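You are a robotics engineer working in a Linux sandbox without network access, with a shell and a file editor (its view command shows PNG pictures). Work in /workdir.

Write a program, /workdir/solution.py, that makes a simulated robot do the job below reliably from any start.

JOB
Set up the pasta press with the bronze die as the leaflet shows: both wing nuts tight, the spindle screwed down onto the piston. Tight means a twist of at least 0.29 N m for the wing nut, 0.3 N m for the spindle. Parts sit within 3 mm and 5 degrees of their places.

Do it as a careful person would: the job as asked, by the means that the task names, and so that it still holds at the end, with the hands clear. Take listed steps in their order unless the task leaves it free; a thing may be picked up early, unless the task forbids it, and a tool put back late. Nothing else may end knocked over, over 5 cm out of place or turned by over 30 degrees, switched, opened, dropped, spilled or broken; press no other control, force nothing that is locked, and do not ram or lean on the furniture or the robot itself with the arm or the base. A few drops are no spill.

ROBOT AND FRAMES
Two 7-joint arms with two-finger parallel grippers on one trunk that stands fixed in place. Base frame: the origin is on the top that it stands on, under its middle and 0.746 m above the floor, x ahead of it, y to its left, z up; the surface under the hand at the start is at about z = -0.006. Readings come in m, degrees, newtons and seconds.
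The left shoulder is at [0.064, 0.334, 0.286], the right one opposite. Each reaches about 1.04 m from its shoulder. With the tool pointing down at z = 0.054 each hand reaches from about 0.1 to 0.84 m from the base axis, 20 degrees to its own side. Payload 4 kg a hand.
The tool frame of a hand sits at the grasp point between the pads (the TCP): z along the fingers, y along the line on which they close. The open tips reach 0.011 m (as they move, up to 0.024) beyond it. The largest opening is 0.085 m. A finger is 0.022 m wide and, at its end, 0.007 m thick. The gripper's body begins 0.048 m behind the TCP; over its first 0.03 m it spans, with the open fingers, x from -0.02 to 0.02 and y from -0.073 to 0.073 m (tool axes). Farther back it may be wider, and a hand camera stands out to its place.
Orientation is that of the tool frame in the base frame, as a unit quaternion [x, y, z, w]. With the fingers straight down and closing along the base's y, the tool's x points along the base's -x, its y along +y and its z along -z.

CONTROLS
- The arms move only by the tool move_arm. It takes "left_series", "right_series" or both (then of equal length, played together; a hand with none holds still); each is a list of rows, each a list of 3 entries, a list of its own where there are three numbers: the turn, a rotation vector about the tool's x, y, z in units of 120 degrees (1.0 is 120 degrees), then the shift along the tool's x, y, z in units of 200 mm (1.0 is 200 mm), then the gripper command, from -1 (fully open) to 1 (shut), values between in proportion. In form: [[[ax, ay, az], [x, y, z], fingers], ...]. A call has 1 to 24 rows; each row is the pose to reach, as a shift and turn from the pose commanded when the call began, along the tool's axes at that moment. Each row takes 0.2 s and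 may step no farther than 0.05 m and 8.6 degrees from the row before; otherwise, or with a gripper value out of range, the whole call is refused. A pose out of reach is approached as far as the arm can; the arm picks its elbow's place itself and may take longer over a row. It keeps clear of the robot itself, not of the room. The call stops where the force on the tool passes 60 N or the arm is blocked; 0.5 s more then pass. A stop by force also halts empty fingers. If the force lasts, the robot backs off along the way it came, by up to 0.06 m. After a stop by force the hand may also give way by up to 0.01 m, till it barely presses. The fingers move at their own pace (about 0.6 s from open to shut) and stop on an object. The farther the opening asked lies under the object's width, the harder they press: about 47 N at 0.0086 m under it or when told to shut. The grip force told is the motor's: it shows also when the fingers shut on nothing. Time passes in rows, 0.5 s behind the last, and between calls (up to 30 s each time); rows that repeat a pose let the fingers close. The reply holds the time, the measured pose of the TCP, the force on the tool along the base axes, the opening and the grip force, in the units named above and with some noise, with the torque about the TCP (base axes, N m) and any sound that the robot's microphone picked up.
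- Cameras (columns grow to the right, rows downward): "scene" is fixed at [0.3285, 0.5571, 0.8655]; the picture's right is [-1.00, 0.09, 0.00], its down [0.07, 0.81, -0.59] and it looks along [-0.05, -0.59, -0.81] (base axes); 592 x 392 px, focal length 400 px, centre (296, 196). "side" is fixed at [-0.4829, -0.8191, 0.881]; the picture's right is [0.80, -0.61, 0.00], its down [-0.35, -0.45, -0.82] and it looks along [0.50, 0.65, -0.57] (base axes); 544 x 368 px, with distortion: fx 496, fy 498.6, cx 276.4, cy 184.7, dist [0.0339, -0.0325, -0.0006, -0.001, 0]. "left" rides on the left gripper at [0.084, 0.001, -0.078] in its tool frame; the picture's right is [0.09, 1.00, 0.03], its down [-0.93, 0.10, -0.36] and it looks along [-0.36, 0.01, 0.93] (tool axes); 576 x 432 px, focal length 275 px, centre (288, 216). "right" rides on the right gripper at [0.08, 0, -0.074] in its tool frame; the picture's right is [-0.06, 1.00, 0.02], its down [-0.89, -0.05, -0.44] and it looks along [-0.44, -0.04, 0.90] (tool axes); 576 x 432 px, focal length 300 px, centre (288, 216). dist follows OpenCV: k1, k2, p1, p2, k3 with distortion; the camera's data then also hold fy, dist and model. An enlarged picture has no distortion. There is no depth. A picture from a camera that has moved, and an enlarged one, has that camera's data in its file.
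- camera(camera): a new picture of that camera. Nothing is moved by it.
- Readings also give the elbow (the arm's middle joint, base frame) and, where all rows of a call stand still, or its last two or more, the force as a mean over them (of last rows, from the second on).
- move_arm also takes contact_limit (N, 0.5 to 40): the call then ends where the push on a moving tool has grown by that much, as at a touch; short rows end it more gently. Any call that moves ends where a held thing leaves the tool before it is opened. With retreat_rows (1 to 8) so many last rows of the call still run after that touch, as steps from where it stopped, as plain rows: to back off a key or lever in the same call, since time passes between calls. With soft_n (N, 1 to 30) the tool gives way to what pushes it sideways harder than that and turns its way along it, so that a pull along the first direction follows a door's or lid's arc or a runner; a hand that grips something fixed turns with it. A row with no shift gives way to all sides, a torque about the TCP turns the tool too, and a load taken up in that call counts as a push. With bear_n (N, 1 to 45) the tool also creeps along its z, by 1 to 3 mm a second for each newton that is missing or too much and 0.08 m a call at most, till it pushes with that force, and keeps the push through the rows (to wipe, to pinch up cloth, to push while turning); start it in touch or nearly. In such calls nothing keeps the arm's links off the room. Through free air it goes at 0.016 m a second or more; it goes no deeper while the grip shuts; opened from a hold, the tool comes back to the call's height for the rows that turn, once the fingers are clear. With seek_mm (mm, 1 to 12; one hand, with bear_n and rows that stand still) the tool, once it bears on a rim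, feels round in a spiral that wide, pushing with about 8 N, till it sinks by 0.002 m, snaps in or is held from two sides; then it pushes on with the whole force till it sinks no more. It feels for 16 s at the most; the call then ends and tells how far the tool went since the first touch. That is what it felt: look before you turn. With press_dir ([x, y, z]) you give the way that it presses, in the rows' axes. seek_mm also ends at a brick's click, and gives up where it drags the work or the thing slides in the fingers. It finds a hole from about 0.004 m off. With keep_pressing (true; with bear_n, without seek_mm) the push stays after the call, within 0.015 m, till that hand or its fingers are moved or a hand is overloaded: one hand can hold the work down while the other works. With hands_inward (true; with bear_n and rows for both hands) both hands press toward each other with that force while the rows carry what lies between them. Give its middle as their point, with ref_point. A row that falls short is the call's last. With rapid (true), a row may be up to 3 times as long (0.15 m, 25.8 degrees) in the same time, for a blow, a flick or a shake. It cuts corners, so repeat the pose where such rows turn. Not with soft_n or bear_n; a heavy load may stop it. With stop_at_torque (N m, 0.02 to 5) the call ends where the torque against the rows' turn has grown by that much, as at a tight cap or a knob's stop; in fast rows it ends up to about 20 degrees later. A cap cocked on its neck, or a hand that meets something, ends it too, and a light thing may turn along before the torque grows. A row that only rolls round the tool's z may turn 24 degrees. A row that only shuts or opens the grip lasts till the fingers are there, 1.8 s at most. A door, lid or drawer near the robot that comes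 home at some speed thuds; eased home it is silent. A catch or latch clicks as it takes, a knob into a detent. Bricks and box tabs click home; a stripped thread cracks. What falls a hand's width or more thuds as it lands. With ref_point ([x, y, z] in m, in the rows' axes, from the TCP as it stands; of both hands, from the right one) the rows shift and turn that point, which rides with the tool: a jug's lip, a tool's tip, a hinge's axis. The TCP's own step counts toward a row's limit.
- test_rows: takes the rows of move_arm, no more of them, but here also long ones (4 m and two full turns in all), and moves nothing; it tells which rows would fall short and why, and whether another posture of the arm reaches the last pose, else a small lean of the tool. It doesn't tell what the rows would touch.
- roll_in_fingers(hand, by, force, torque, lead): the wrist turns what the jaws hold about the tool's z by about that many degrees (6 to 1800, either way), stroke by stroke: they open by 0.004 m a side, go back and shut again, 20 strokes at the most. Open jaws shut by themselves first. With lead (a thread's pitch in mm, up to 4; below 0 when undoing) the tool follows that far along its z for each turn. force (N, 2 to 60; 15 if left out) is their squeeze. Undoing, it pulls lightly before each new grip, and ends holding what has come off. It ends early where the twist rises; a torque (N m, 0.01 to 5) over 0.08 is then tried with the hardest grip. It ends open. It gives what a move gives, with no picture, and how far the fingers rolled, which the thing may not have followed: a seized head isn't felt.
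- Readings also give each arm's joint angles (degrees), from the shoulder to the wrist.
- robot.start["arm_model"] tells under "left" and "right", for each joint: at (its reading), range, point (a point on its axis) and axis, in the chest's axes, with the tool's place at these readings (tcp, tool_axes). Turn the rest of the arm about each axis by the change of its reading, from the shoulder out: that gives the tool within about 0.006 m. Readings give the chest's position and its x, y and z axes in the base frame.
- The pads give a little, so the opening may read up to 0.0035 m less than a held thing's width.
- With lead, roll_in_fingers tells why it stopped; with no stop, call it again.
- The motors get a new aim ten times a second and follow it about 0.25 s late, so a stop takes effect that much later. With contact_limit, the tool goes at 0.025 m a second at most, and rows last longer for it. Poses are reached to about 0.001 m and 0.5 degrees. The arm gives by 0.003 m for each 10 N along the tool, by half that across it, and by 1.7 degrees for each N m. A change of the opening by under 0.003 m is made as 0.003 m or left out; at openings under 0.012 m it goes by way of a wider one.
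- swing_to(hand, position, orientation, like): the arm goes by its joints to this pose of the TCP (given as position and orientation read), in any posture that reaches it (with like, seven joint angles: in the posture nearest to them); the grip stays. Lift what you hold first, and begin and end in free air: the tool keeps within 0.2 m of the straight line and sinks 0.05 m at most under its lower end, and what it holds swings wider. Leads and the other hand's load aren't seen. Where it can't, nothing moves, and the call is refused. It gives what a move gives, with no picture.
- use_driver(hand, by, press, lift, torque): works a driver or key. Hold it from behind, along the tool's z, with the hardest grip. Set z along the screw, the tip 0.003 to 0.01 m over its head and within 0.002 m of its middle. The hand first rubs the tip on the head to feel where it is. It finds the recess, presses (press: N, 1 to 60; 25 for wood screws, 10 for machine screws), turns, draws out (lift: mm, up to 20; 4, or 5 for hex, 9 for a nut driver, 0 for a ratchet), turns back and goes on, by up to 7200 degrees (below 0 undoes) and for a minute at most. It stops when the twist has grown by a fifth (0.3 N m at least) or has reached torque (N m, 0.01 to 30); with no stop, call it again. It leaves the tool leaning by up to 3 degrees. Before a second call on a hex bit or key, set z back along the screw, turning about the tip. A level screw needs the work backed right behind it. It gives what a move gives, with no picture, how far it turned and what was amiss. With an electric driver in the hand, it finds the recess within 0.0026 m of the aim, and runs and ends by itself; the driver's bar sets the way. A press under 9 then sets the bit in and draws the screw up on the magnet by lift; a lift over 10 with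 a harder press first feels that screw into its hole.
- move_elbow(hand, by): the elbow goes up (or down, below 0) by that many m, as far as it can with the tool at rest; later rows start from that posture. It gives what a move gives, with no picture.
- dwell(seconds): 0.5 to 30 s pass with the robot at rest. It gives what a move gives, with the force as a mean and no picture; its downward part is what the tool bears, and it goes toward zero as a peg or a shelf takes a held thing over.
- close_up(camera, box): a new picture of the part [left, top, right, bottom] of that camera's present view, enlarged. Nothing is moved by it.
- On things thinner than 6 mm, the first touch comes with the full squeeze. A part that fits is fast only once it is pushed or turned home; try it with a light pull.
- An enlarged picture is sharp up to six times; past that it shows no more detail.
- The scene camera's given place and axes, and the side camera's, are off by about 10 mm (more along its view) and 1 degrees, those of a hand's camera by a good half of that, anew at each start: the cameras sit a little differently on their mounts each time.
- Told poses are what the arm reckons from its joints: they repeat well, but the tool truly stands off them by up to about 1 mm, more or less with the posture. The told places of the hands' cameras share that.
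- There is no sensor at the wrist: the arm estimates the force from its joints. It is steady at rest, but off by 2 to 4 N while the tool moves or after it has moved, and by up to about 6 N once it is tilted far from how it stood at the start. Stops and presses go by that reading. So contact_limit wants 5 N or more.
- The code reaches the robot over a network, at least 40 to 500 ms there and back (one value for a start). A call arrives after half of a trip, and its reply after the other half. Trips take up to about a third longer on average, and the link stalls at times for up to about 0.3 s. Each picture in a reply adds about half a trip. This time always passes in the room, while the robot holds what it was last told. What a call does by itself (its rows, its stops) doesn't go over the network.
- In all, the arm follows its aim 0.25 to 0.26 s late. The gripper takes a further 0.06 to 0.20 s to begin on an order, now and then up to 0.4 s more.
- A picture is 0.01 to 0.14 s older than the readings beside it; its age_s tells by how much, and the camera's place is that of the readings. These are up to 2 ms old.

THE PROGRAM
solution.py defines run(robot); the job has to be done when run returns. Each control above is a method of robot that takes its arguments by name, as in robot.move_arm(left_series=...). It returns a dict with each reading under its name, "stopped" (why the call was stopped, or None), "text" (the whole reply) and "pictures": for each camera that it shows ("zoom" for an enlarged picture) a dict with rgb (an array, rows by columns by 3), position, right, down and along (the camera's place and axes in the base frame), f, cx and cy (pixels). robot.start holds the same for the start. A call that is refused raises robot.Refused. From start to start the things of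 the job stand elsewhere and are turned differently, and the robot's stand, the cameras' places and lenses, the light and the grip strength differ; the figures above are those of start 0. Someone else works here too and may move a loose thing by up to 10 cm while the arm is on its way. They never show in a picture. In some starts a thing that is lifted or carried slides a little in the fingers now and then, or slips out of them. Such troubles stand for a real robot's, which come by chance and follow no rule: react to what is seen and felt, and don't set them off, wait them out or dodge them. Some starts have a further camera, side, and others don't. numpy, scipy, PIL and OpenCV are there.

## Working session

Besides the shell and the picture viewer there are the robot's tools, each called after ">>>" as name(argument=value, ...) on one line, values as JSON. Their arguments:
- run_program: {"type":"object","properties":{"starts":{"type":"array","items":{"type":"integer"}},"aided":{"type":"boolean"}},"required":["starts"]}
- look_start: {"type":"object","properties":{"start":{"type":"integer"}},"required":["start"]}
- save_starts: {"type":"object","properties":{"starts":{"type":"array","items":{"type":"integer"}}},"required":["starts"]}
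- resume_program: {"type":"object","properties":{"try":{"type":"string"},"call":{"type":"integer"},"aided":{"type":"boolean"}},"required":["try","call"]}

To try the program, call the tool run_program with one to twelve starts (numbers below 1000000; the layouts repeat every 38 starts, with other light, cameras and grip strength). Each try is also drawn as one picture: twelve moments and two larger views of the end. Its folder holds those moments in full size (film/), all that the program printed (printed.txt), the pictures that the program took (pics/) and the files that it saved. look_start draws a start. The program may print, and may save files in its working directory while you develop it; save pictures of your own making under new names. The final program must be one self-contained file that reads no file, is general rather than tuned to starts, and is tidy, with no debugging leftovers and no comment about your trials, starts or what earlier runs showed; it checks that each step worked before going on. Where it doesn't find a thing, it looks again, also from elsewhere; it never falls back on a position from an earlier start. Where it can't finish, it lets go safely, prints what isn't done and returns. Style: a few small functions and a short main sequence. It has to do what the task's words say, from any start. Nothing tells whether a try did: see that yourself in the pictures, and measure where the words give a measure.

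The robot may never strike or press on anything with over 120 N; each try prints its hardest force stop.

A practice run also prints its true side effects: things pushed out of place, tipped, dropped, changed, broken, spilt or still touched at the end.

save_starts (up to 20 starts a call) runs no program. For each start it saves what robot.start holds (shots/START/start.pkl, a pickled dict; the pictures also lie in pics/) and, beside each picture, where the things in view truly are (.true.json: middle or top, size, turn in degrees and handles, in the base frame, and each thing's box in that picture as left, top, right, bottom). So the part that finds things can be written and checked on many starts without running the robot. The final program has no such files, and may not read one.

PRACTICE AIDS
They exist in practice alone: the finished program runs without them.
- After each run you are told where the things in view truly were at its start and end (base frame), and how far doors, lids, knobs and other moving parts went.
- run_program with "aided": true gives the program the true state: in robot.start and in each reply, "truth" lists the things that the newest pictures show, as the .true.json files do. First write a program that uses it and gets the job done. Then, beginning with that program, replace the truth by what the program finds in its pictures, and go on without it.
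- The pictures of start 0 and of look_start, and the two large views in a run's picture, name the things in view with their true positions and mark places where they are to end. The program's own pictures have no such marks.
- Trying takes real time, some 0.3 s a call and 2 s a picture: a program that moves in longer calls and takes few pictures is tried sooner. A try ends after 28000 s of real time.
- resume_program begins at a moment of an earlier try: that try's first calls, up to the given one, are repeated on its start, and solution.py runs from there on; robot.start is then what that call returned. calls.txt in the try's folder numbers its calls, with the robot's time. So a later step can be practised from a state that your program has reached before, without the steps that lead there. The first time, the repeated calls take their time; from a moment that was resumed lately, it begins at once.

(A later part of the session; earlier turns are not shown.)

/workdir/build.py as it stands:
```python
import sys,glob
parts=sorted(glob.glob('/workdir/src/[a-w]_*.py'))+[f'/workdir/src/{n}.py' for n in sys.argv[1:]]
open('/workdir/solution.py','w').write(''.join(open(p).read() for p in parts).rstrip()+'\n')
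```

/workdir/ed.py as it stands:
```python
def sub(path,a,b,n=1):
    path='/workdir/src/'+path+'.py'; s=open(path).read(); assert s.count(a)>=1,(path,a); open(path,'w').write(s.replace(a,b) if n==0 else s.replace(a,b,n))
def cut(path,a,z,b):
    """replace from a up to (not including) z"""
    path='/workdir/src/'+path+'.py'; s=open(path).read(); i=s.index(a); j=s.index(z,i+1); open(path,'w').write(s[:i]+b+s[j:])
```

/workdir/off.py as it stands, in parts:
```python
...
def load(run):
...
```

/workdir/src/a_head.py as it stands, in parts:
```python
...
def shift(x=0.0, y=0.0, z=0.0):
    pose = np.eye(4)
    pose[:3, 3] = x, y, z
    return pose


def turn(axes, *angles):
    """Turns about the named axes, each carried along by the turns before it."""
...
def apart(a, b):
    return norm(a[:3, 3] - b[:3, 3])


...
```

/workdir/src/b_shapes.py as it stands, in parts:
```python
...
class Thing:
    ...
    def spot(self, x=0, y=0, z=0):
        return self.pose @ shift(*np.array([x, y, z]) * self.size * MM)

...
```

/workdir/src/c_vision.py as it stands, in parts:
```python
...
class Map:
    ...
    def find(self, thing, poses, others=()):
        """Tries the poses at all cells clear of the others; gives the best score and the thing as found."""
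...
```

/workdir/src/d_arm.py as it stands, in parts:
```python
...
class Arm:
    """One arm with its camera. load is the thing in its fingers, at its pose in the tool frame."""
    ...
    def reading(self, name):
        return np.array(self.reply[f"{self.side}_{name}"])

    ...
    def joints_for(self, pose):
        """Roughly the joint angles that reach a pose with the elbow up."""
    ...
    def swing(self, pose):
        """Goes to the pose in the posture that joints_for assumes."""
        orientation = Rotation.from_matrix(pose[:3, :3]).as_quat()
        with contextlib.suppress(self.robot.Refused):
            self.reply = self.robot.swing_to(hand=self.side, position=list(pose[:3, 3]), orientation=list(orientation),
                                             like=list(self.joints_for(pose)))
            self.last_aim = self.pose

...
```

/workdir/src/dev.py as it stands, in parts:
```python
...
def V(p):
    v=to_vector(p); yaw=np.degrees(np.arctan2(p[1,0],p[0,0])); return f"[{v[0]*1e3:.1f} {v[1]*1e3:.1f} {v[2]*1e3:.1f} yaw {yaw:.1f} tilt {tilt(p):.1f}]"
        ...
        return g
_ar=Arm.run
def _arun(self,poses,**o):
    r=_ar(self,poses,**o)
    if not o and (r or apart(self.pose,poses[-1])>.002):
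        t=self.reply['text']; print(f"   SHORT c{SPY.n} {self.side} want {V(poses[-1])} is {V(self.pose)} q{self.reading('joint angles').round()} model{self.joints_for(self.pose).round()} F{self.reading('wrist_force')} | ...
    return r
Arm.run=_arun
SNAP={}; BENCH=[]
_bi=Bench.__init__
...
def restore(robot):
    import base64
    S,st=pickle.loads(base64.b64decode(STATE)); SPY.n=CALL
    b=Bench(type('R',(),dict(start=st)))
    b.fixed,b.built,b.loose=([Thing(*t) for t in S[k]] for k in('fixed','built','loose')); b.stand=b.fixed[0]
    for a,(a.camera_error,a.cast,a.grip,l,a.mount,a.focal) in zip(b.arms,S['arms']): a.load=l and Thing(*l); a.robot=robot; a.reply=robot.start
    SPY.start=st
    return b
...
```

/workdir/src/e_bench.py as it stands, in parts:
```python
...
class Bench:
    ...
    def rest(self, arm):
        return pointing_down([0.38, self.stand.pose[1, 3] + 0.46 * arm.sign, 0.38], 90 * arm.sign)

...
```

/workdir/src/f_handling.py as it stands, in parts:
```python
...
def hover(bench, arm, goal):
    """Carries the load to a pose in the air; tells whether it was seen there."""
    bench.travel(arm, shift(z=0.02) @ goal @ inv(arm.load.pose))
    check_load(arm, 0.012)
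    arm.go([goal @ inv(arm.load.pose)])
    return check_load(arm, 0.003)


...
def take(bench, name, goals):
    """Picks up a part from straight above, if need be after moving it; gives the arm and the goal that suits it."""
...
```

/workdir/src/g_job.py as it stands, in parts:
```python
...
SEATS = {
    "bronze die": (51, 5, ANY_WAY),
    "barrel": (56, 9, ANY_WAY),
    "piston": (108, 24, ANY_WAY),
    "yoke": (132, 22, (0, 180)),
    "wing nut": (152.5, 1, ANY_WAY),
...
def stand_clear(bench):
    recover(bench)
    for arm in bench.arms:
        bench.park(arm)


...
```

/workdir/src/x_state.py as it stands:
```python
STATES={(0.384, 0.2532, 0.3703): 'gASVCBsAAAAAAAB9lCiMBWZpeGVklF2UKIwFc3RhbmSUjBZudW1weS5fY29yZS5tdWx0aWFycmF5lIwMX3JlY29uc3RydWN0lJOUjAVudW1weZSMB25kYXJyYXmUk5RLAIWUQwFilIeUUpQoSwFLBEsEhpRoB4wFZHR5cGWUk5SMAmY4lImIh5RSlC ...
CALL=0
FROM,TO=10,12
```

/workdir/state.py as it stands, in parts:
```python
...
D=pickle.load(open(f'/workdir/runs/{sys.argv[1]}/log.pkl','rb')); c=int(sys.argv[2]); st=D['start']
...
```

View /workdir/v/a.png

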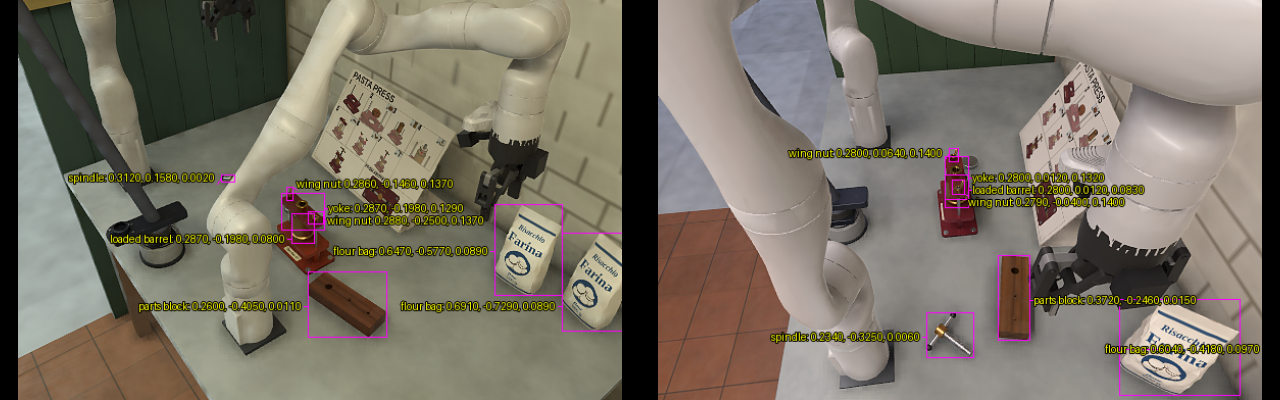

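```bash
cd /workdir
cat state.py; cat > multi.py <<'E'
import pickle,sys,base64
M={}
for a in sys.argv[1:-2]:
    run,call=a.split(':'); D=pickle.load(open(f'runs/{run}/log.pkl','rb')); st=D['start']
    st['pictures']={k:{a:b for a,b in v.items() if a!='rgb'} for k,v in st['pictures'].items()}
    M[tuple(st['left_position'])]=base64.b64encode(pickle.dumps((D['snap'][int(call)],st))).decode()
open('src/x_state.py','w').write(f"STATES={M!r}\nCALL=0\nFROM,TO={sys.argv[-2]},{sys.argv[-1]}\n")
E
cat > src/x_jump.py <<'E'
def run(robot):
    global STATE
    STATE=STATES[min(STATES,key=lambda k:norm(np.array(k)-robot.start['left_position']))]
    bench=restore(robot)
    for arm in bench.arms: arm.swing(bench.rest(arm))
    try:
        level, _, spins = SEATS['spindle']
        arm,goal=take(bench,'spindle',[bench.stand.spot(0, 0, level) @ turn("z", spin) for spin in spins])
        hover(bench,arm,shift(z=.005)@goal); print('GOT THERE')
    except Trouble as t: print('Trouble:',t)
    try: stand_clear(bench)
    except Trouble as t: print('Trouble:',t)
E
python3 - <<'E'
from ed import *
sub('dev','SNAP={}; BENCH=[]','''_ar=Arm.run
def _arun(self,poses,**o):
    r=_ar(self,poses,**o)
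    if not o and (r or apart(self.pose,poses[-1])>.002):
        t=self.reply['text']; print(f"   SHORT c{SPY.n} {self.side} want {V(poses[-1])} is {V(self.pose)} q{self.reading('joint angles').round()} model{self.joints_for(self.pose).round()} F{self.reading('wrist_force')} | {t[:t.find('time')][:200]!r}")
    return r
Arm.run=_arun
SNAP={}; BENCH=[]''')
E
python3 multi.py 029_start5:608 029_start9:553 029_start12:577 10 12 && python3 build.py x_state x_jump dev
```

```text
"""python3 state.py RUN CALL -> src/x_state.py (use bench=restore(robot) with resume_program)"""
import sys,pickle,base64
D=pickle.load(open(f'/workdir/runs/{sys.argv[1]}/log.pkl','rb')); c=int(sys.argv[2]); st=D['start']
for p in st['pictures'].values(): p['rgb']=p['rgb'][::40,::40]
open('/workdir/src/x_state.py','w').write(f"CALL={c}\nSTATE={base64.b64encode(pickle.dumps((D['snap'][c],st)))!r}\n")
```

>>> run_program(starts=[5,9,12], aided=true)

```text
start 5: the program ran to its end; ended at 67 s after 29 calls; force stops 0; side effects: none; picture: runs/030_start5/film.png
truly, at the start (base frame, m): bronze die middle [0.196, 0.18, 0.007], turned -25.0 degrees; loaded barrel middle [0.53, 0.296, 0.037], turned -63.0 degrees; piston middle [0.377, 0.342, 0.018], turned -166.0 degrees; yoke middle [0.449, 0.013, 0.015], turned 38.0 degrees; wing nut middle [0.406, -0.207, 0.045], turned 176.0 degrees; wing nut middle [0.407, -0.262, 0.045], turned -146.0 degrees; spindle middle [0.206, -0.243, 0.011], turned -175.0 degrees; parts block middle [0.426, -0.192, 0.021], turned -91.0 degrees; steel ribbon die middle [0.408, 0.258, 0.007], turned -43.0 degrees; leaflet middle [0.655, -0.052, 0.125], turned -94.0 degrees
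truly, at the end (base frame, m): bronze die middle [0.196, 0.18, 0.007], turned -25.0 degrees; loaded barrel middle [0.53, 0.296, 0.037], turned -63.0 degrees; piston middle [0.377, 0.342, 0.018], turned -166.0 degrees; yoke middle [0.449, 0.013, 0.015], turned 38.0 degrees; wing nut middle [0.406, -0.207, 0.045], turned 176.0 degrees; wing nut middle [0.407, -0.262, 0.045], turned -146.0 degrees; spindle middle [0.273, -0.198, 0.011], turned 77.0 degrees; parts block middle [0.426, -0.192, 0.021], turned -91.0 degrees; steel ribbon die middle [0.408, 0.258, 0.007], turned -43.0 degrees

start 9: the program ran to its end; ended at 37 s after 18 calls; force stops 0; side effects: none; picture: runs/030_start9/film.png
truly, at the start (base frame, m): bronze die middle [0.411, 0.272, 0.002], turned -133.0 degrees; loaded barrel middle [0.404, 0.023, 0.031], turned -114.0 degrees; piston middle [0.264, 0.312, 0.012], turned 36.0 degrees; yoke middle [0.164, 0.021, 0.01], turned 40.0 degrees; wing nut middle [0.345, -0.265, 0.038], turned -10.0 degrees; wing nut middle [0.338, -0.305, 0.038], turned -26.0 degrees; spindle middle [0.234, -0.325, 0.006], turned -134.0 degrees; parts block middle [0.372, -0.246, 0.015], turned -103.0 degrees; steel ribbon die middle [0.337, 0.18, 0.002], turned -132.0 degrees; leaflet middle [0.578, 0.075, 0.127], turned -96.0 degrees; flour bag middle [0.604, -0.418, 0.097]
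truly, at the end (base frame, m): bronze die middle [0.411, 0.272, 0.002], turned -133.0 degrees; loaded barrel middle [0.404, 0.023, 0.031], turned -114.0 degrees; piston middle [0.264, 0.312, 0.012], turned 36.0 degrees; yoke middle [0.164, 0.021, 0.01], turned 40.0 degrees; wing nut middle [0.345, -0.265, 0.038], turned -10.0 degrees; wing nut middle [0.338, -0.305, 0.038], turned -26.0 degrees; spindle middle [0.234, -0.325, 0.006], turned -134.0 degrees; parts block middle [0.372, -0.246, 0.015], turned -103.0 degrees; flour bag middle [0.604, -0.418, 0.097]; flour bag middle [0.675, -0.587, 0.097]

start 12: the program ran to its end; ended at 48 s after 16 calls; force stops 0; side effects: none; picture: runs/030_start12/film.png
truly, at the start (base frame, m): bronze die middle [0.393, -0.128, -0.002], turned 83.0 degrees; loaded barrel middle [0.273, 0.074, 0.027], turned 166.0 degrees; piston middle [0.211, 0.163, 0.009], turned -84.0 degrees; yoke middle [0.105, -0.144, 0.006], turned 62.0 degrees; wing nut middle [0.282, -0.41, 0.034], turned -97.0 degrees; wing nut middle [0.268, -0.481, 0.034], turned -152.0 degrees; spindle middle [0.444, -0.336, 0.002], turned -165.0 degrees; leaflet middle [0.623, -0.094, 0.122], turned -92.0 degrees; steel ribbon die middle [0.354, -0.051, -0.002], turned -40.0 degrees; flour bag middle [0.647, -0.577, 0.089], turned -85.0 degrees; parts block middle [0.26, -0.405, 0.011], turned -78.0 degrees; flour bag middle [0.691, -0.729, 0.089], turned -101.0 degrees
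truly, at the end (base frame, m): bronze die middle [0.393, -0.128, -0.002], turned 83.0 degrees; loaded barrel middle [0.273, 0.074, 0.027], turned 166.0 degrees; piston middle [0.211, 0.163, 0.009], turned -84.0 degrees; yoke middle [0.105, -0.144, 0.006], turned 62.0 degrees; wing nut middle [0.282, -0.41, 0.034], turned -97.0 degrees; wing nut middle [0.268, -0.481, 0.034], turned -152.0 degrees; spindle middle [0.427, -0.405, 0.002], turned 179.0 degrees; flour bag middle [0.647, -0.577, 0.089], turned -85.0 degrees; flour bag middle [0.691, -0.729, 0.089], turned -101.0 degrees
```

```bash
cd /workdir && wc src/*.py && ls runs | tail -20
```

```text
   85   313  2376 src/a_head.py
  175   978  8038 src/b_shapes.py
  221  1372 11450 src/c_vision.py
  170   959  8077 src/d_arm.py
   86   404  5208 src/dev.py
  177   998  8553 src/e_bench.py
  191  1028  8219 src/f_handling.py
  178   935  7189 src/g_job.py
   12    45   519 src/x_exp.py
   12    43   543 src/x_jump.py
    5    19   206 src/x_res.py
    3    14 27826 src/x_state.py
 1315  7108 88204 total
028_start1
028_start3
028_start4
028_start5
028_start6
029_start0
029_start1
029_start10
029_start11
029_start12
029_start3
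029_start4
029_start5
029_start6
029_start7
029_start8
029_start9
030_start12
030_start5
030_start9
```

```bash
cd /workdir && cat src/a_head.py src/b_shapes.py src/c_vision.py
```

```text
"""Sets up the pasta press: die, barrel, piston, yoke, two wing nuts, spindle.

Things are found by matching the edges of simple shape models in the pictures of the hand
cameras, which are first calibrated on the press's stand. Poses are 4 x 4 matrices in the
base frame. Lengths are in metres and angles in degrees; shapes are given in millimetres.
"""
import contextlib
import functools
import itertools
from dataclasses import dataclass, field, replace

import cv2
import numpy as np
from numpy.linalg import inv, norm
from scipy.spatial import ConvexHull
from scipy.spatial.transform import Rotation

MM = 0.001
BOTH = (1, -1)


class Trouble(Exception):
    """A step did not work."""


# ---------------------------------------------------------------- poses

def shift(x=0.0, y=0.0, z=0.0):
    pose = np.eye(4)
    pose[:3, 3] = x, y, z
    return pose


def turn(axes, *angles):
    """Turns about the named axes, each carried along by the turns before it."""
    pose = np.eye(4)
    for axis, angle in zip(axes, np.radians(angles)):
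        i, j = {"x": (1, 2), "y": (2, 0), "z": (0, 1)}[axis]
        cos, sin = np.cos(angle), np.sin(angle)
        pose[:, [i, j]] = pose[:, [i, j]] @ [[cos, -sin], [sin, cos]]
    return pose


def make_pose(position, rotation):
    pose = shift(*position)
    pose[:3, :3] = rotation.as_matrix()
    return pose


def from_vector(vector):
    return make_pose(vector[:3], Rotation.from_rotvec(vector[3:], degrees=True))


def to_vector(pose):
    return np.r_[pose[:3, 3], Rotation.from_matrix(pose[:3, :3]).as_rotvec(degrees=True)]


def apply(pose, points):
    return np.asarray(points) @ pose[:3, :3].T + pose[:3, 3]


def apart(a, b):
    return norm(a[:3, 3] - b[:3, 3])


def tilt(pose):
    return np.degrees(np.arccos(np.clip(pose[2, 2], -1, 1)))


def pointing_down(point, yaw, pitch=0.0):
    return shift(*point) @ turn("zy", yaw, 180 + pitch)


def stride(start, end, step=0.035, angle=8.0):
    """How many rows the way from start to end takes."""
    way = to_vector(inv(start) @ end)
    return max(norm(way[:3]) / step, norm(way[3:]) / angle)


def line(start, end, step=0.04, angle=8.4):
    """Evenly spaced poses after start, up to end."""
    way, count = to_vector(inv(start) @ end), int(stride(start, end, step, angle)) + 1
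    return [start @ from_vector(way * k / count) for k in range(1, count + 1)]


# ---------------------------------------------------------------- shapes

# A colour is a range of hues and a range of saturations.
BRASS, BRONZE, WOOD = (27, 65, 0.25, 1), (15, 62, 0.25, 1), (5, 35, 0.2, 1)
PAINT, GREY = (-55, 32, 0.17, 1), (-180, 180, 0, 0.2)


@dataclass(eq=False)
class Solid:
    """A profile of (radius, height) pairs swept round a rectangle with these half sides."""
    profile: list
    core: tuple = (0, 0)
    at: tuple = (0, 0, 0)
    lean: float = 0
    colour: tuple = None
    hole: bool = False

    def __post_init__(self):
        self.radii, self.levels = np.transpose(self.profile).astype(float)
        self.frame = shift(*self.at) @ turn("y", self.lean)

    def distance(self, points):
        points = apply(inv(self.frame), points)
        x, y = abs(points[..., 0]) - self.core[0], abs(points[..., 1]) - self.core[1]
        z = points[..., 2]
        side = np.hypot(np.maximum(x, 0), np.maximum(y, 0)) + np.minimum(np.maximum(x, y), 0)
        side -= np.interp(z, self.levels, self.radii)
        ends = np.maximum(self.levels[0] - z, z - self.levels[-1])
        return np.where(ends < 0.1, side, np.inf) if self.hole else np.maximum(side, ends)

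    def ring(self, radius, level):
        """Short strokes (pairs of points) round the solid at one level."""
        angles = (np.arange(129) + 0.5) * np.pi / 64
        circle = np.c_[np.cos(angles), np.sin(angles)]
        outline = radius * circle + self.core * np.sign(circle)
        arc = np.r_[0, np.cumsum(norm(np.diff(outline, axis=0), axis=1))]
        stops = np.linspace(0, arc[-1], 4 * int(1.2 * arc[-1] ** 0.5), endpoint=False)[:, None] + [0, 0.1]
        return np.dstack([*(np.interp(stops, arc, side) for side in outline.T), np.full(stops.shape, level)])

    def rims(self):
        return apply(self.frame, np.vstack([self.ring(*corner) for corner in self.profile]))

    def edges(self, eye):
        """The rims, and the flanks that a round solid shows to the eye."""
        x, y, _ = apply(inv(self.frame), eye)
        strokes = [self.rims]
        for (radius, low), (_, high) in itertools.pairwise(self.profile):
            if self.hole or any(self.core) or high - low < 4 or np.hypot(x, y) <= radius:
                continue
            for angle in np.arctan2(y, x) + np.arccos(radius / np.hypot(x, y)) * np.array([1, -1]):
                heights = np.arange(low + 1.5, high - 1, 2.5)[:, None, None] + [[0], [0.1]]
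                foot = radius * np.array([np.cos(angle), np.sin(angle), 0])
                strokes.append(apply(self.frame, foot + heights * [0, 0, 1]))
        return np.vstack(strokes)


class Ball(Solid):
    def distance(self, points):
        return norm(points - self.at, axis=-1) - self.radii[0]

    def edges(self, eye):
        facing = Rotation.align_vectors([eye - self.at], [[0, 0, 1]])[0]
        return apply(make_pose(self.at, facing), self.ring(*self.profile[0]))


class Plate(Solid):
    """A convex outline of (x, z) corners, as thick as the core is wide."""

    def sides(self):
        return ConvexHull(self.profile).equations.T

    def distance(self, points):
        return np.maximum((points[..., ::2] @ self.sides[:2] + self.sides[2]).max(axis=-1), abs(points[..., 1]) - self.core[1])

    def rims(self):
        corners = np.arange(len(self.profile))
        stops = np.arange(0.1, len(corners), 0.2)[:, None] + [0, 0.01]
        x, z = (np.interp(stops, corners, side, period=len(corners)) for side in (self.radii, self.levels))
        return np.vstack([np.dstack([x, np.full(x.shape, s * self.core[1]), z]) for s in BOTH])


def box(half_x, half_y, low, high, corner=0.5, **options):
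    return Solid([(corner, low), (corner, high)], (half_x - corner, half_y - corner), **options)


def rod(radius, *levels, **options):
    return Solid([(radius, level) for level in levels], **options)


WING = [(7, 2), (14, 6), (20.4, 13.5), (20.4, 21.3), (15.2, 22.5), (7, 11.5)]
SHAPES = {
    "stand": [box(84, 48, 0, 7, 10), box(70, 38, 44, 56, 8, colour=PAINT),
              Solid([(21, 44), (21, 51), (25.5, 51), (25.5, 54.5), (26.6, 56)], hole=True),
              *(Solid([(4, 56), (4, 152), (3, 153.5)], at=(56 * s, 0, 0)) for s in BOTH),
              *(rod(7, 7, 8, at=(72 * s, 36 * t, 0)) for s in BOTH for t in BOTH)],
    "bronze die": [Solid([(25, 0), (25, 13.1), (24.1, 14)], colour=BRONZE)],
    "steel die": [Solid([(25, 0), (25, 13.1), (24.1, 14)], colour=GREY)],
    "barrel": [Solid([(30, 0), (30, 12), (27, 15), (27, 70), (28, 71), (28, 76)], colour=BRASS),
               Solid([(23.4, 51), (23.4, 74.7), (24.7, 76)], hole=True)],
    "piston": [rod(23, 0, 11, colour=GREY), Solid([(7, 11), (7, 34.5), (5.5, 36)])],
    "yoke": [box(68, 22, 0, 12, 9, colour=PAINT), rod(15, 12, 29.5, colour=BRASS), rod(8, 0, 29.5, hole=True),
             *(rod(4.3, 0, 12, at=(56 * s, 0, 0), hole=True) for s in BOTH)],
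    "wing nut": [Solid([(8.5, 0), (8.5, 11.2), (7.8, 12)], colour=BRONZE), rod(4.3, 0, 12, hole=True),
                 *(Plate(np.array(WING) * (s, 1), (0, 1.7), colour=BRONZE) for s in BOTH)],
    "spindle": [Solid([(5.5, 0), (7.5, 2), (7.5, 70)], colour=GREY), rod(13, 70.5, 89.5, colour=BRASS),
                rod(4.5, -37, 37, at=(0, 0, 80), lean=90),
                *(Ball([(7, 0)], at=(42 * s, 0, 80)) for s in BOTH)],
    "block": [box(95, 32, 0, 34, 3, colour=WOOD)],
    "table": [box(900, 900, -50, 0), box(50, 900, 0, 900, at=(490, 0, 0)), box(900, 50, 0, 900, at=(0, 710, 0)),
              box(100, 250, 0, 210, at=(380, -560, 0))],
    "trunk": [rod(54, 0, 35, 70), box(74, 27, 70, 107, 5),
              *(rod(50, *range(0, 700, 50), at=(60, 330 * s, 0)) for s in BOTH)],
    "leaflet": [box(141, 200, -2, 0, at=(66, 0, 125), lean=-62),
                box(33, 56, -10, 0, at=(21, -95, 40), lean=-62, colour=PAINT)],
}


@dataclass(eq=False)
class Thing:
    """A shape of some size at some pose."""
    name: str
    pose: np.ndarray = field(default_factory=shift)
    size: float = 1.0
    solids: list = None

    def __post_init__(self):
        self.solids = self.solids or SHAPES[self.name]

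    @property
    def frame(self):
        """Takes the shape's millimetres to the base frame."""
        return self.pose @ np.diag([self.size * MM] * 3 + [1])

    def spot(self, x=0, y=0, z=0):
        return self.pose @ shift(*np.array([x, y, z]) * self.size * MM)

    def at(self, pose):
        return replace(self, pose=pose)

    def points(self):
        return apply(self.frame, np.vstack([solid.rims[:, 0] for solid in self.solids]))

    def middle(self):
        points = self.points()
        return (points.min(axis=0) + points.max(axis=0)) / 2

    def distance(self, points):
        points = apply(inv(self.frame), points)
        body = np.min([solid.distance(points) for solid in self.solids if not solid.hole], axis=0)
        holes = [-solid.distance(points) for solid in self.solids if solid.hole]
        return np.max([body, *holes], axis=0) * self.size * MM

    def edges(self, eye, others=()):
        """The strokes along the edges that the eye can see past the thing itself and the others."""
        strokes = apply(self.frame, np.vstack([s.edges(apply(inv(self.frame), eye)) for s in self.solids]))
        lengths = np.geomspace(5e-4, min(0.15, 0.6 * norm(eye - strokes.mean(axis=(0, 1)))), 50)
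        for thing in (self, *others):
            sight = eye - strokes[:, :1]
            rays = strokes[:, :1] + sight / norm(sight, axis=2, keepdims=True) * lengths[:, None]
            strokes = strokes[(thing.distance(rays) > -0.1 * MM).all(axis=1)]
        return strokes


def gap(thing, others):
    """The least distance between a thing and any of the others."""
    points, least = thing.points(), 1.0
    for other in others:
        distance = other.distance(points).min()
        least = min(least, distance, thing.distance(other.points()).min() if distance < 0.04 else 1.0)
    return least


# ---------------------------------------------------------------- vision

FRAME = np.array([576, 432])

# How well a thing's edges must agree with the pictures for it to count as seen, and as surely seen.
SEEN, SURE = 0.55, 0.72


def edge_field(image):
    """The edges of an image as complex numbers: twice their angle, with a strength of 0 to 1."""
    slope = (cv2.Sobel(image, -1, 1, 0) + 1j * cv2.Sobel(image, -1, 0, 1)) / 8
    edges = -(slope ** 2).mean(axis=2)
    return edges * (1 / (abs(edges) + (0.012 * (image.mean(axis=2) + 40)) ** 2))


def sample(image, pixels, outside=0.0):
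    return cv2.remap(image, pixels.astype(np.float32), None, cv2.INTER_LINEAR, borderValue=[outside] * 3)


def has_colour(image, colour):
    hue, saturation, _ = cv2.split(cv2.cvtColor(image, cv2.COLOR_RGB2HSV))
    hue = (hue + 180) % 360 - 180
    return (colour[0] <= hue) & (hue <= colour[1]) & (colour[2] <= saturation) & (saturation <= colour[3])


def directions(strokes):
    """The directions of strokes in their first two coordinates, as complex numbers."""
    along = (strokes[:, 1, :2] - strokes[:, 0, :2]) @ [1, 1j]
    return along / (abs(along) + 1e-12)


def told_pose(data):
    return make_pose(data["position"], Rotation.from_matrix(np.c_[data["right"], data["down"], data["along"]]))


class Picture:
    """A picture from a hand's camera."""

    def __init__(self, data, arm):
        self.arm, self.hand, self.told = arm, arm.hand, told_pose(data)
        self.focal, self.centre = data["f"], np.array([data["cx"], data["cy"]]) - 0.5
        self.image = cv2.GaussianBlur(data["rgb"].astype(np.float32) + 1, (0, 0), 0.9)

    @property
    def camera(self):
        return self.told @ self.arm.camera_error

    def project(self, points):
        points = apply(inv(self.camera), points)
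        return self.centre + self.focal * points[..., :2] / np.maximum(points[..., 2:], 0.01)

    def scenery(self):
        """The image without its colour cast, and with the fingers blanked out."""
        image = self.image / np.median(self.image / self.image.mean(axis=2, keepdims=True), axis=(0, 1))
        for solid in self.hand.solids[-8:]:
            corners = self.project(apply(self.hand.frame, solid.rims[:, 0]))
            cv2.fillConvexPoly(image, cv2.convexHull(corners.astype(np.int32)), [np.nan] * 3)
        return image


class Map:
    """The pictures laid onto level planes, in which things are sought by their shape from above."""

    def __init__(self, pictures, middle, reach, cell):
        self.pictures, self.cell, self.floor = pictures, cell, middle[2]
        sides = [centre + np.arange(-half, half, cell) for centre, half in zip(middle, reach)]
        self.grid = np.dstack(np.meshgrid(*sides, self.floor))
        self.layer = functools.cache(self.layer)

    def layer(self, level, colour):
        """The mean edges, or the mean share of a colour, so many double cells over the floor."""
        total, count = 0, 0
        for picture in self.pictures:
            image = sample(picture.scenery, picture.project(self.grid + [0, 0, 2 * level * self.cell]), np.nan)
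            edges = edge_field(image)
            seen = np.isfinite(edges)
            total = total + np.where(seen, has_colour(np.nan_to_num(image), colour) if colour else edges, 0)
            count = count + seen
        return (total / np.maximum(count, 1)).astype(np.float32 if colour else np.complex64)

    def gather(self, cells, points, colour=None):
        """What the layers hold at the points (columns) of a shape that is put at each of the cells (rows)."""
        height, width, _ = self.grid.shape
        steps = np.rint(points / self.cell / [1, 1, 2]).astype(int)
        return np.transpose([self.layer(z, colour).take(cells + y * width + x, mode="clip") for x, y, z in steps])

    def free_cells(self, others):
        """The cells on the grey table top, ahead of the robot, that none of the others covers."""
        free = ((cv2.blur(self.layer(0, GREY), [round(0.25 / self.cell)] * 2) > 0.4) & (self.grid[..., 0] > 0)).astype(np.uint8)
        for other in others:
            corners = (other.points() - self.grid[0, 0])[:, :2] / self.cell
            cv2.fillConvexPoly(free, cv2.convexHull(corners.astype(np.int32)), 0)
        return np.flatnonzero(free)

    def find(self, thing, poses, others=()):
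        """Tries the poses at all cells clear of the others; gives the best score and the thing as found."""
        grid = self.grid.reshape(-1, 3)
        free = self.free_cells(others)
        best = 0.0, thing
        for face, yaws in poses:
            shape = thing.at(face)
            strokes = shape.edges(np.array([0, 0, 3.0]))
            strokes = strokes[::len(strokes) // 150 + 1]
            patches = colour_patches(shape)
            for yaw in yaws:
                spin = turn("z", yaw)
                cells, shares = free, np.ones(len(free))
                for colour, points in patches.items():
                    shares = shares * self.gather(cells, apply(spin, points), colour).mean(axis=1) ** (1 / len(patches))
                    cells, shares = cells[shares > 0.4], shares[shares > 0.4]
                turned = apply(spin, strokes)
                scores = shares ** 0.5 * (self.gather(cells, turned[:, 0]) @ directions(turned).conj() ** 2).real / len(turned)
                if scores.max(initial=0) > best[0]:
                    best = scores.max(), thing.at(shift(*grid[cells[scores.argmax()]]) @ spin @ face)
        return best


def colour_patches(thing):
    """For each colour of a thing, a dozen points that show it from above."""
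    low, high = thing.points().min(axis=0), thing.points().max(axis=0)
    places = np.random.default_rng(0).uniform(low, high, (500, 1, 3)) * [1, 1, 0]
    columns = places + np.linspace(high[2], low[2], 60)[:, None] * [0, 0, 1]
    inside = thing.distance(columns) < -MM
    tops = columns[np.arange(len(columns)), inside.argmax(axis=1)][inside.any(axis=1)]
    patches = {}
    for colour in (BRASS, BRONZE, PAINT, WOOD, GREY):
        within = [s.distance(apply(inv(thing.frame), tops)) < 0 for s in thing.solids if s.colour == colour]
        if np.any(within):
            patches[colour] = tops[np.any(within, axis=0)][:12]
    return patches


class Outline:
    """The edges of a thing that one picture should show."""

    def __init__(self, thing, picture, others):
        strokes = thing.edges(picture.camera[:3, 3], [picture.hand, *others])
        strokes = strokes[(abs(picture.project(strokes[:, 0]) - FRAME / 2) < FRAME / 2 - 4).all(axis=1)]
        self.thing, self.picture, self.strokes = thing, picture, apply(inv(thing.frame), strokes)
        self.zoom = picture.focal / apart(thing.pose, picture.camera)
        self.along = directions(picture.project(strokes))
        self.across = np.c_[self.along.imag, -self.along.real]

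    def pixels(self):
        return self.picture.project(apply(self.thing.frame, self.strokes[:, 0]))

    def support(self, slides, blur=0.7):
        """How well the picture's edges run along each stroke (columns) for each slide of it (rows)."""
        edges = edge_field(self.picture.image)
        edges = cv2.GaussianBlur(np.dstack([edges.real, edges.imag]), (0, 0), blur)
        return (sample(edges, self.pixels() + slides * self.zoom) @ [1, 1j] * self.along.conj() ** 2).real

    def agreement(self):
        return self.support(np.linspace(-0.6, 0.6, 7)[:, None, None] * MM * self.across).max(axis=0).mean()

    def rough_misses(self, slack):
        """The misses across the edges, and their weights, from the best slide of the whole outline."""
        slides = np.array(list(itertools.product(np.linspace(-slack, slack, 31), repeat=2)))
        best = slides[self.support(slides[:, None], max(0.7, slack * self.zoom / 25)).sum(axis=1).argmax()]
        return self.across @ best * self.zoom, np.ones(len(self.across))

    def fine_misses(self, spread):
        """The misses across the edges, and their weights, from the sharp changes near each stroke."""
        spread = max(spread * self.zoom, 0.7)
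        steps = np.arange(-int(6 * spread) - 4, int(6 * spread) + 5) / 2
        cuts = sample(self.picture.image, self.pixels()[:, None] + self.across[:, None] * steps[:, None])
        change = norm(cuts[:, 2:] - cuts[:, :-2], axis=2) / (cuts.mean(axis=(1, 2))[:, None] + 40)
        before, peak, after = change[:, :-2], change[:, 1:-1], change[:, 2:]
        places = steps[2:-2] + 0.25 * np.clip((after - before) / np.maximum(2 * peak - before - after, 1e-6), -1, 1)
        weights = ((peak >= before) & (peak > after)) * peak ** 3 / (peak ** 2 + 0.036 ** 2)
        weights = weights * np.exp(-0.5 * (places / spread) ** 2)
        total = weights.sum(axis=1) + 1e-9
        return (weights * places).sum(axis=1) / total, total / (total + 0.03)


def fit(thing, pictures, freedom, slack, others=(), pivot=None):
    """Moves a thing onto its edges in the pictures and tells how well they agree, from 0 to 1.

    freedom: how far it may shift (3) and turn (3) in the pivot's axes, how much its size may change,
    and how far the camera may shift (3) and turn (3) on its mount. slack: how far off it may be.
    """
    freedom = np.r_[freedom, np.zeros(13 - len(freedom))]
    free, arm = np.flatnonzero(freedom), pictures[0].arm
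    pose, size, camera_error = thing.pose, thing.size, arm.camera_error
    pivot = shift(*pose[:3, 3]) if pivot is None else pivot

    def adopt(values):
        change = np.zeros(13)
        change[free] = values * freedom[free]
        thing.pose, thing.size = pivot @ from_vector(change[:6]) @ inv(pivot) @ pose, size + change[6]
        arm.camera_error = camera_error @ from_vector(change[7:])
        return np.concatenate([(o.pixels() * o.across).sum(axis=1) for o in outlines])

    values, unit = np.zeros(len(free)), np.eye(len(free))
    for spreads in ([0], [1.5, 1.5, 1, 1, 0.7, 0.7], [0.5] * 4 + [0.3] * 6):
        outlines = [o for o in (Outline(thing, p, others) for p in pictures) if len(o.strokes) > 20]
        if not outlines:
            return 0.0
        for spread in np.array(spreads) * MM:
            misses, weights = np.hstack([o.fine_misses(spread) if spread else o.rough_misses(slack) for o in outlines])
            noise = np.concatenate([np.full(len(o.strokes), 2 * np.hypot(o.zoom * (spread or MM), 0.7)) for o in outlines])
            weights = np.sqrt(weights) / noise
            here = adopt(values)
            slopes = np.transpose([(adopt(values + 1e-3 * axis) - here) / 1e-3 * weights for axis in unit])
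            values += np.linalg.lstsq(np.r_[slopes, unit], np.r_[misses * weights, -values], rcond=None)[0]
            adopt(values)
    return float(np.mean([o.agreement() for o in outlines]))


def recognise(thing, pictures, freedom, slack, others=(), pivot=None):
    """Tells whether a thing is about where it should be, if perhaps turned a little; if so, notes its exact pose."""
    pivot = shift(*thing.middle()) if pivot is None else pivot
    start, best = thing.pose, SEEN
    for spin, nod in itertools.product((0, 9, -9, 18, 28), (0, 5, -5) if freedom[4] > 1 else [0]):
        guess = thing.at(pivot @ turn("y", nod) @ inv(pivot) @ start @ turn("z", spin))
        if (agreement := fit(guess, pictures, freedom, slack, others, pivot)) > best + 0.02:
            thing.pose, best = guess.pose, agreement
    return best > SEEN
```

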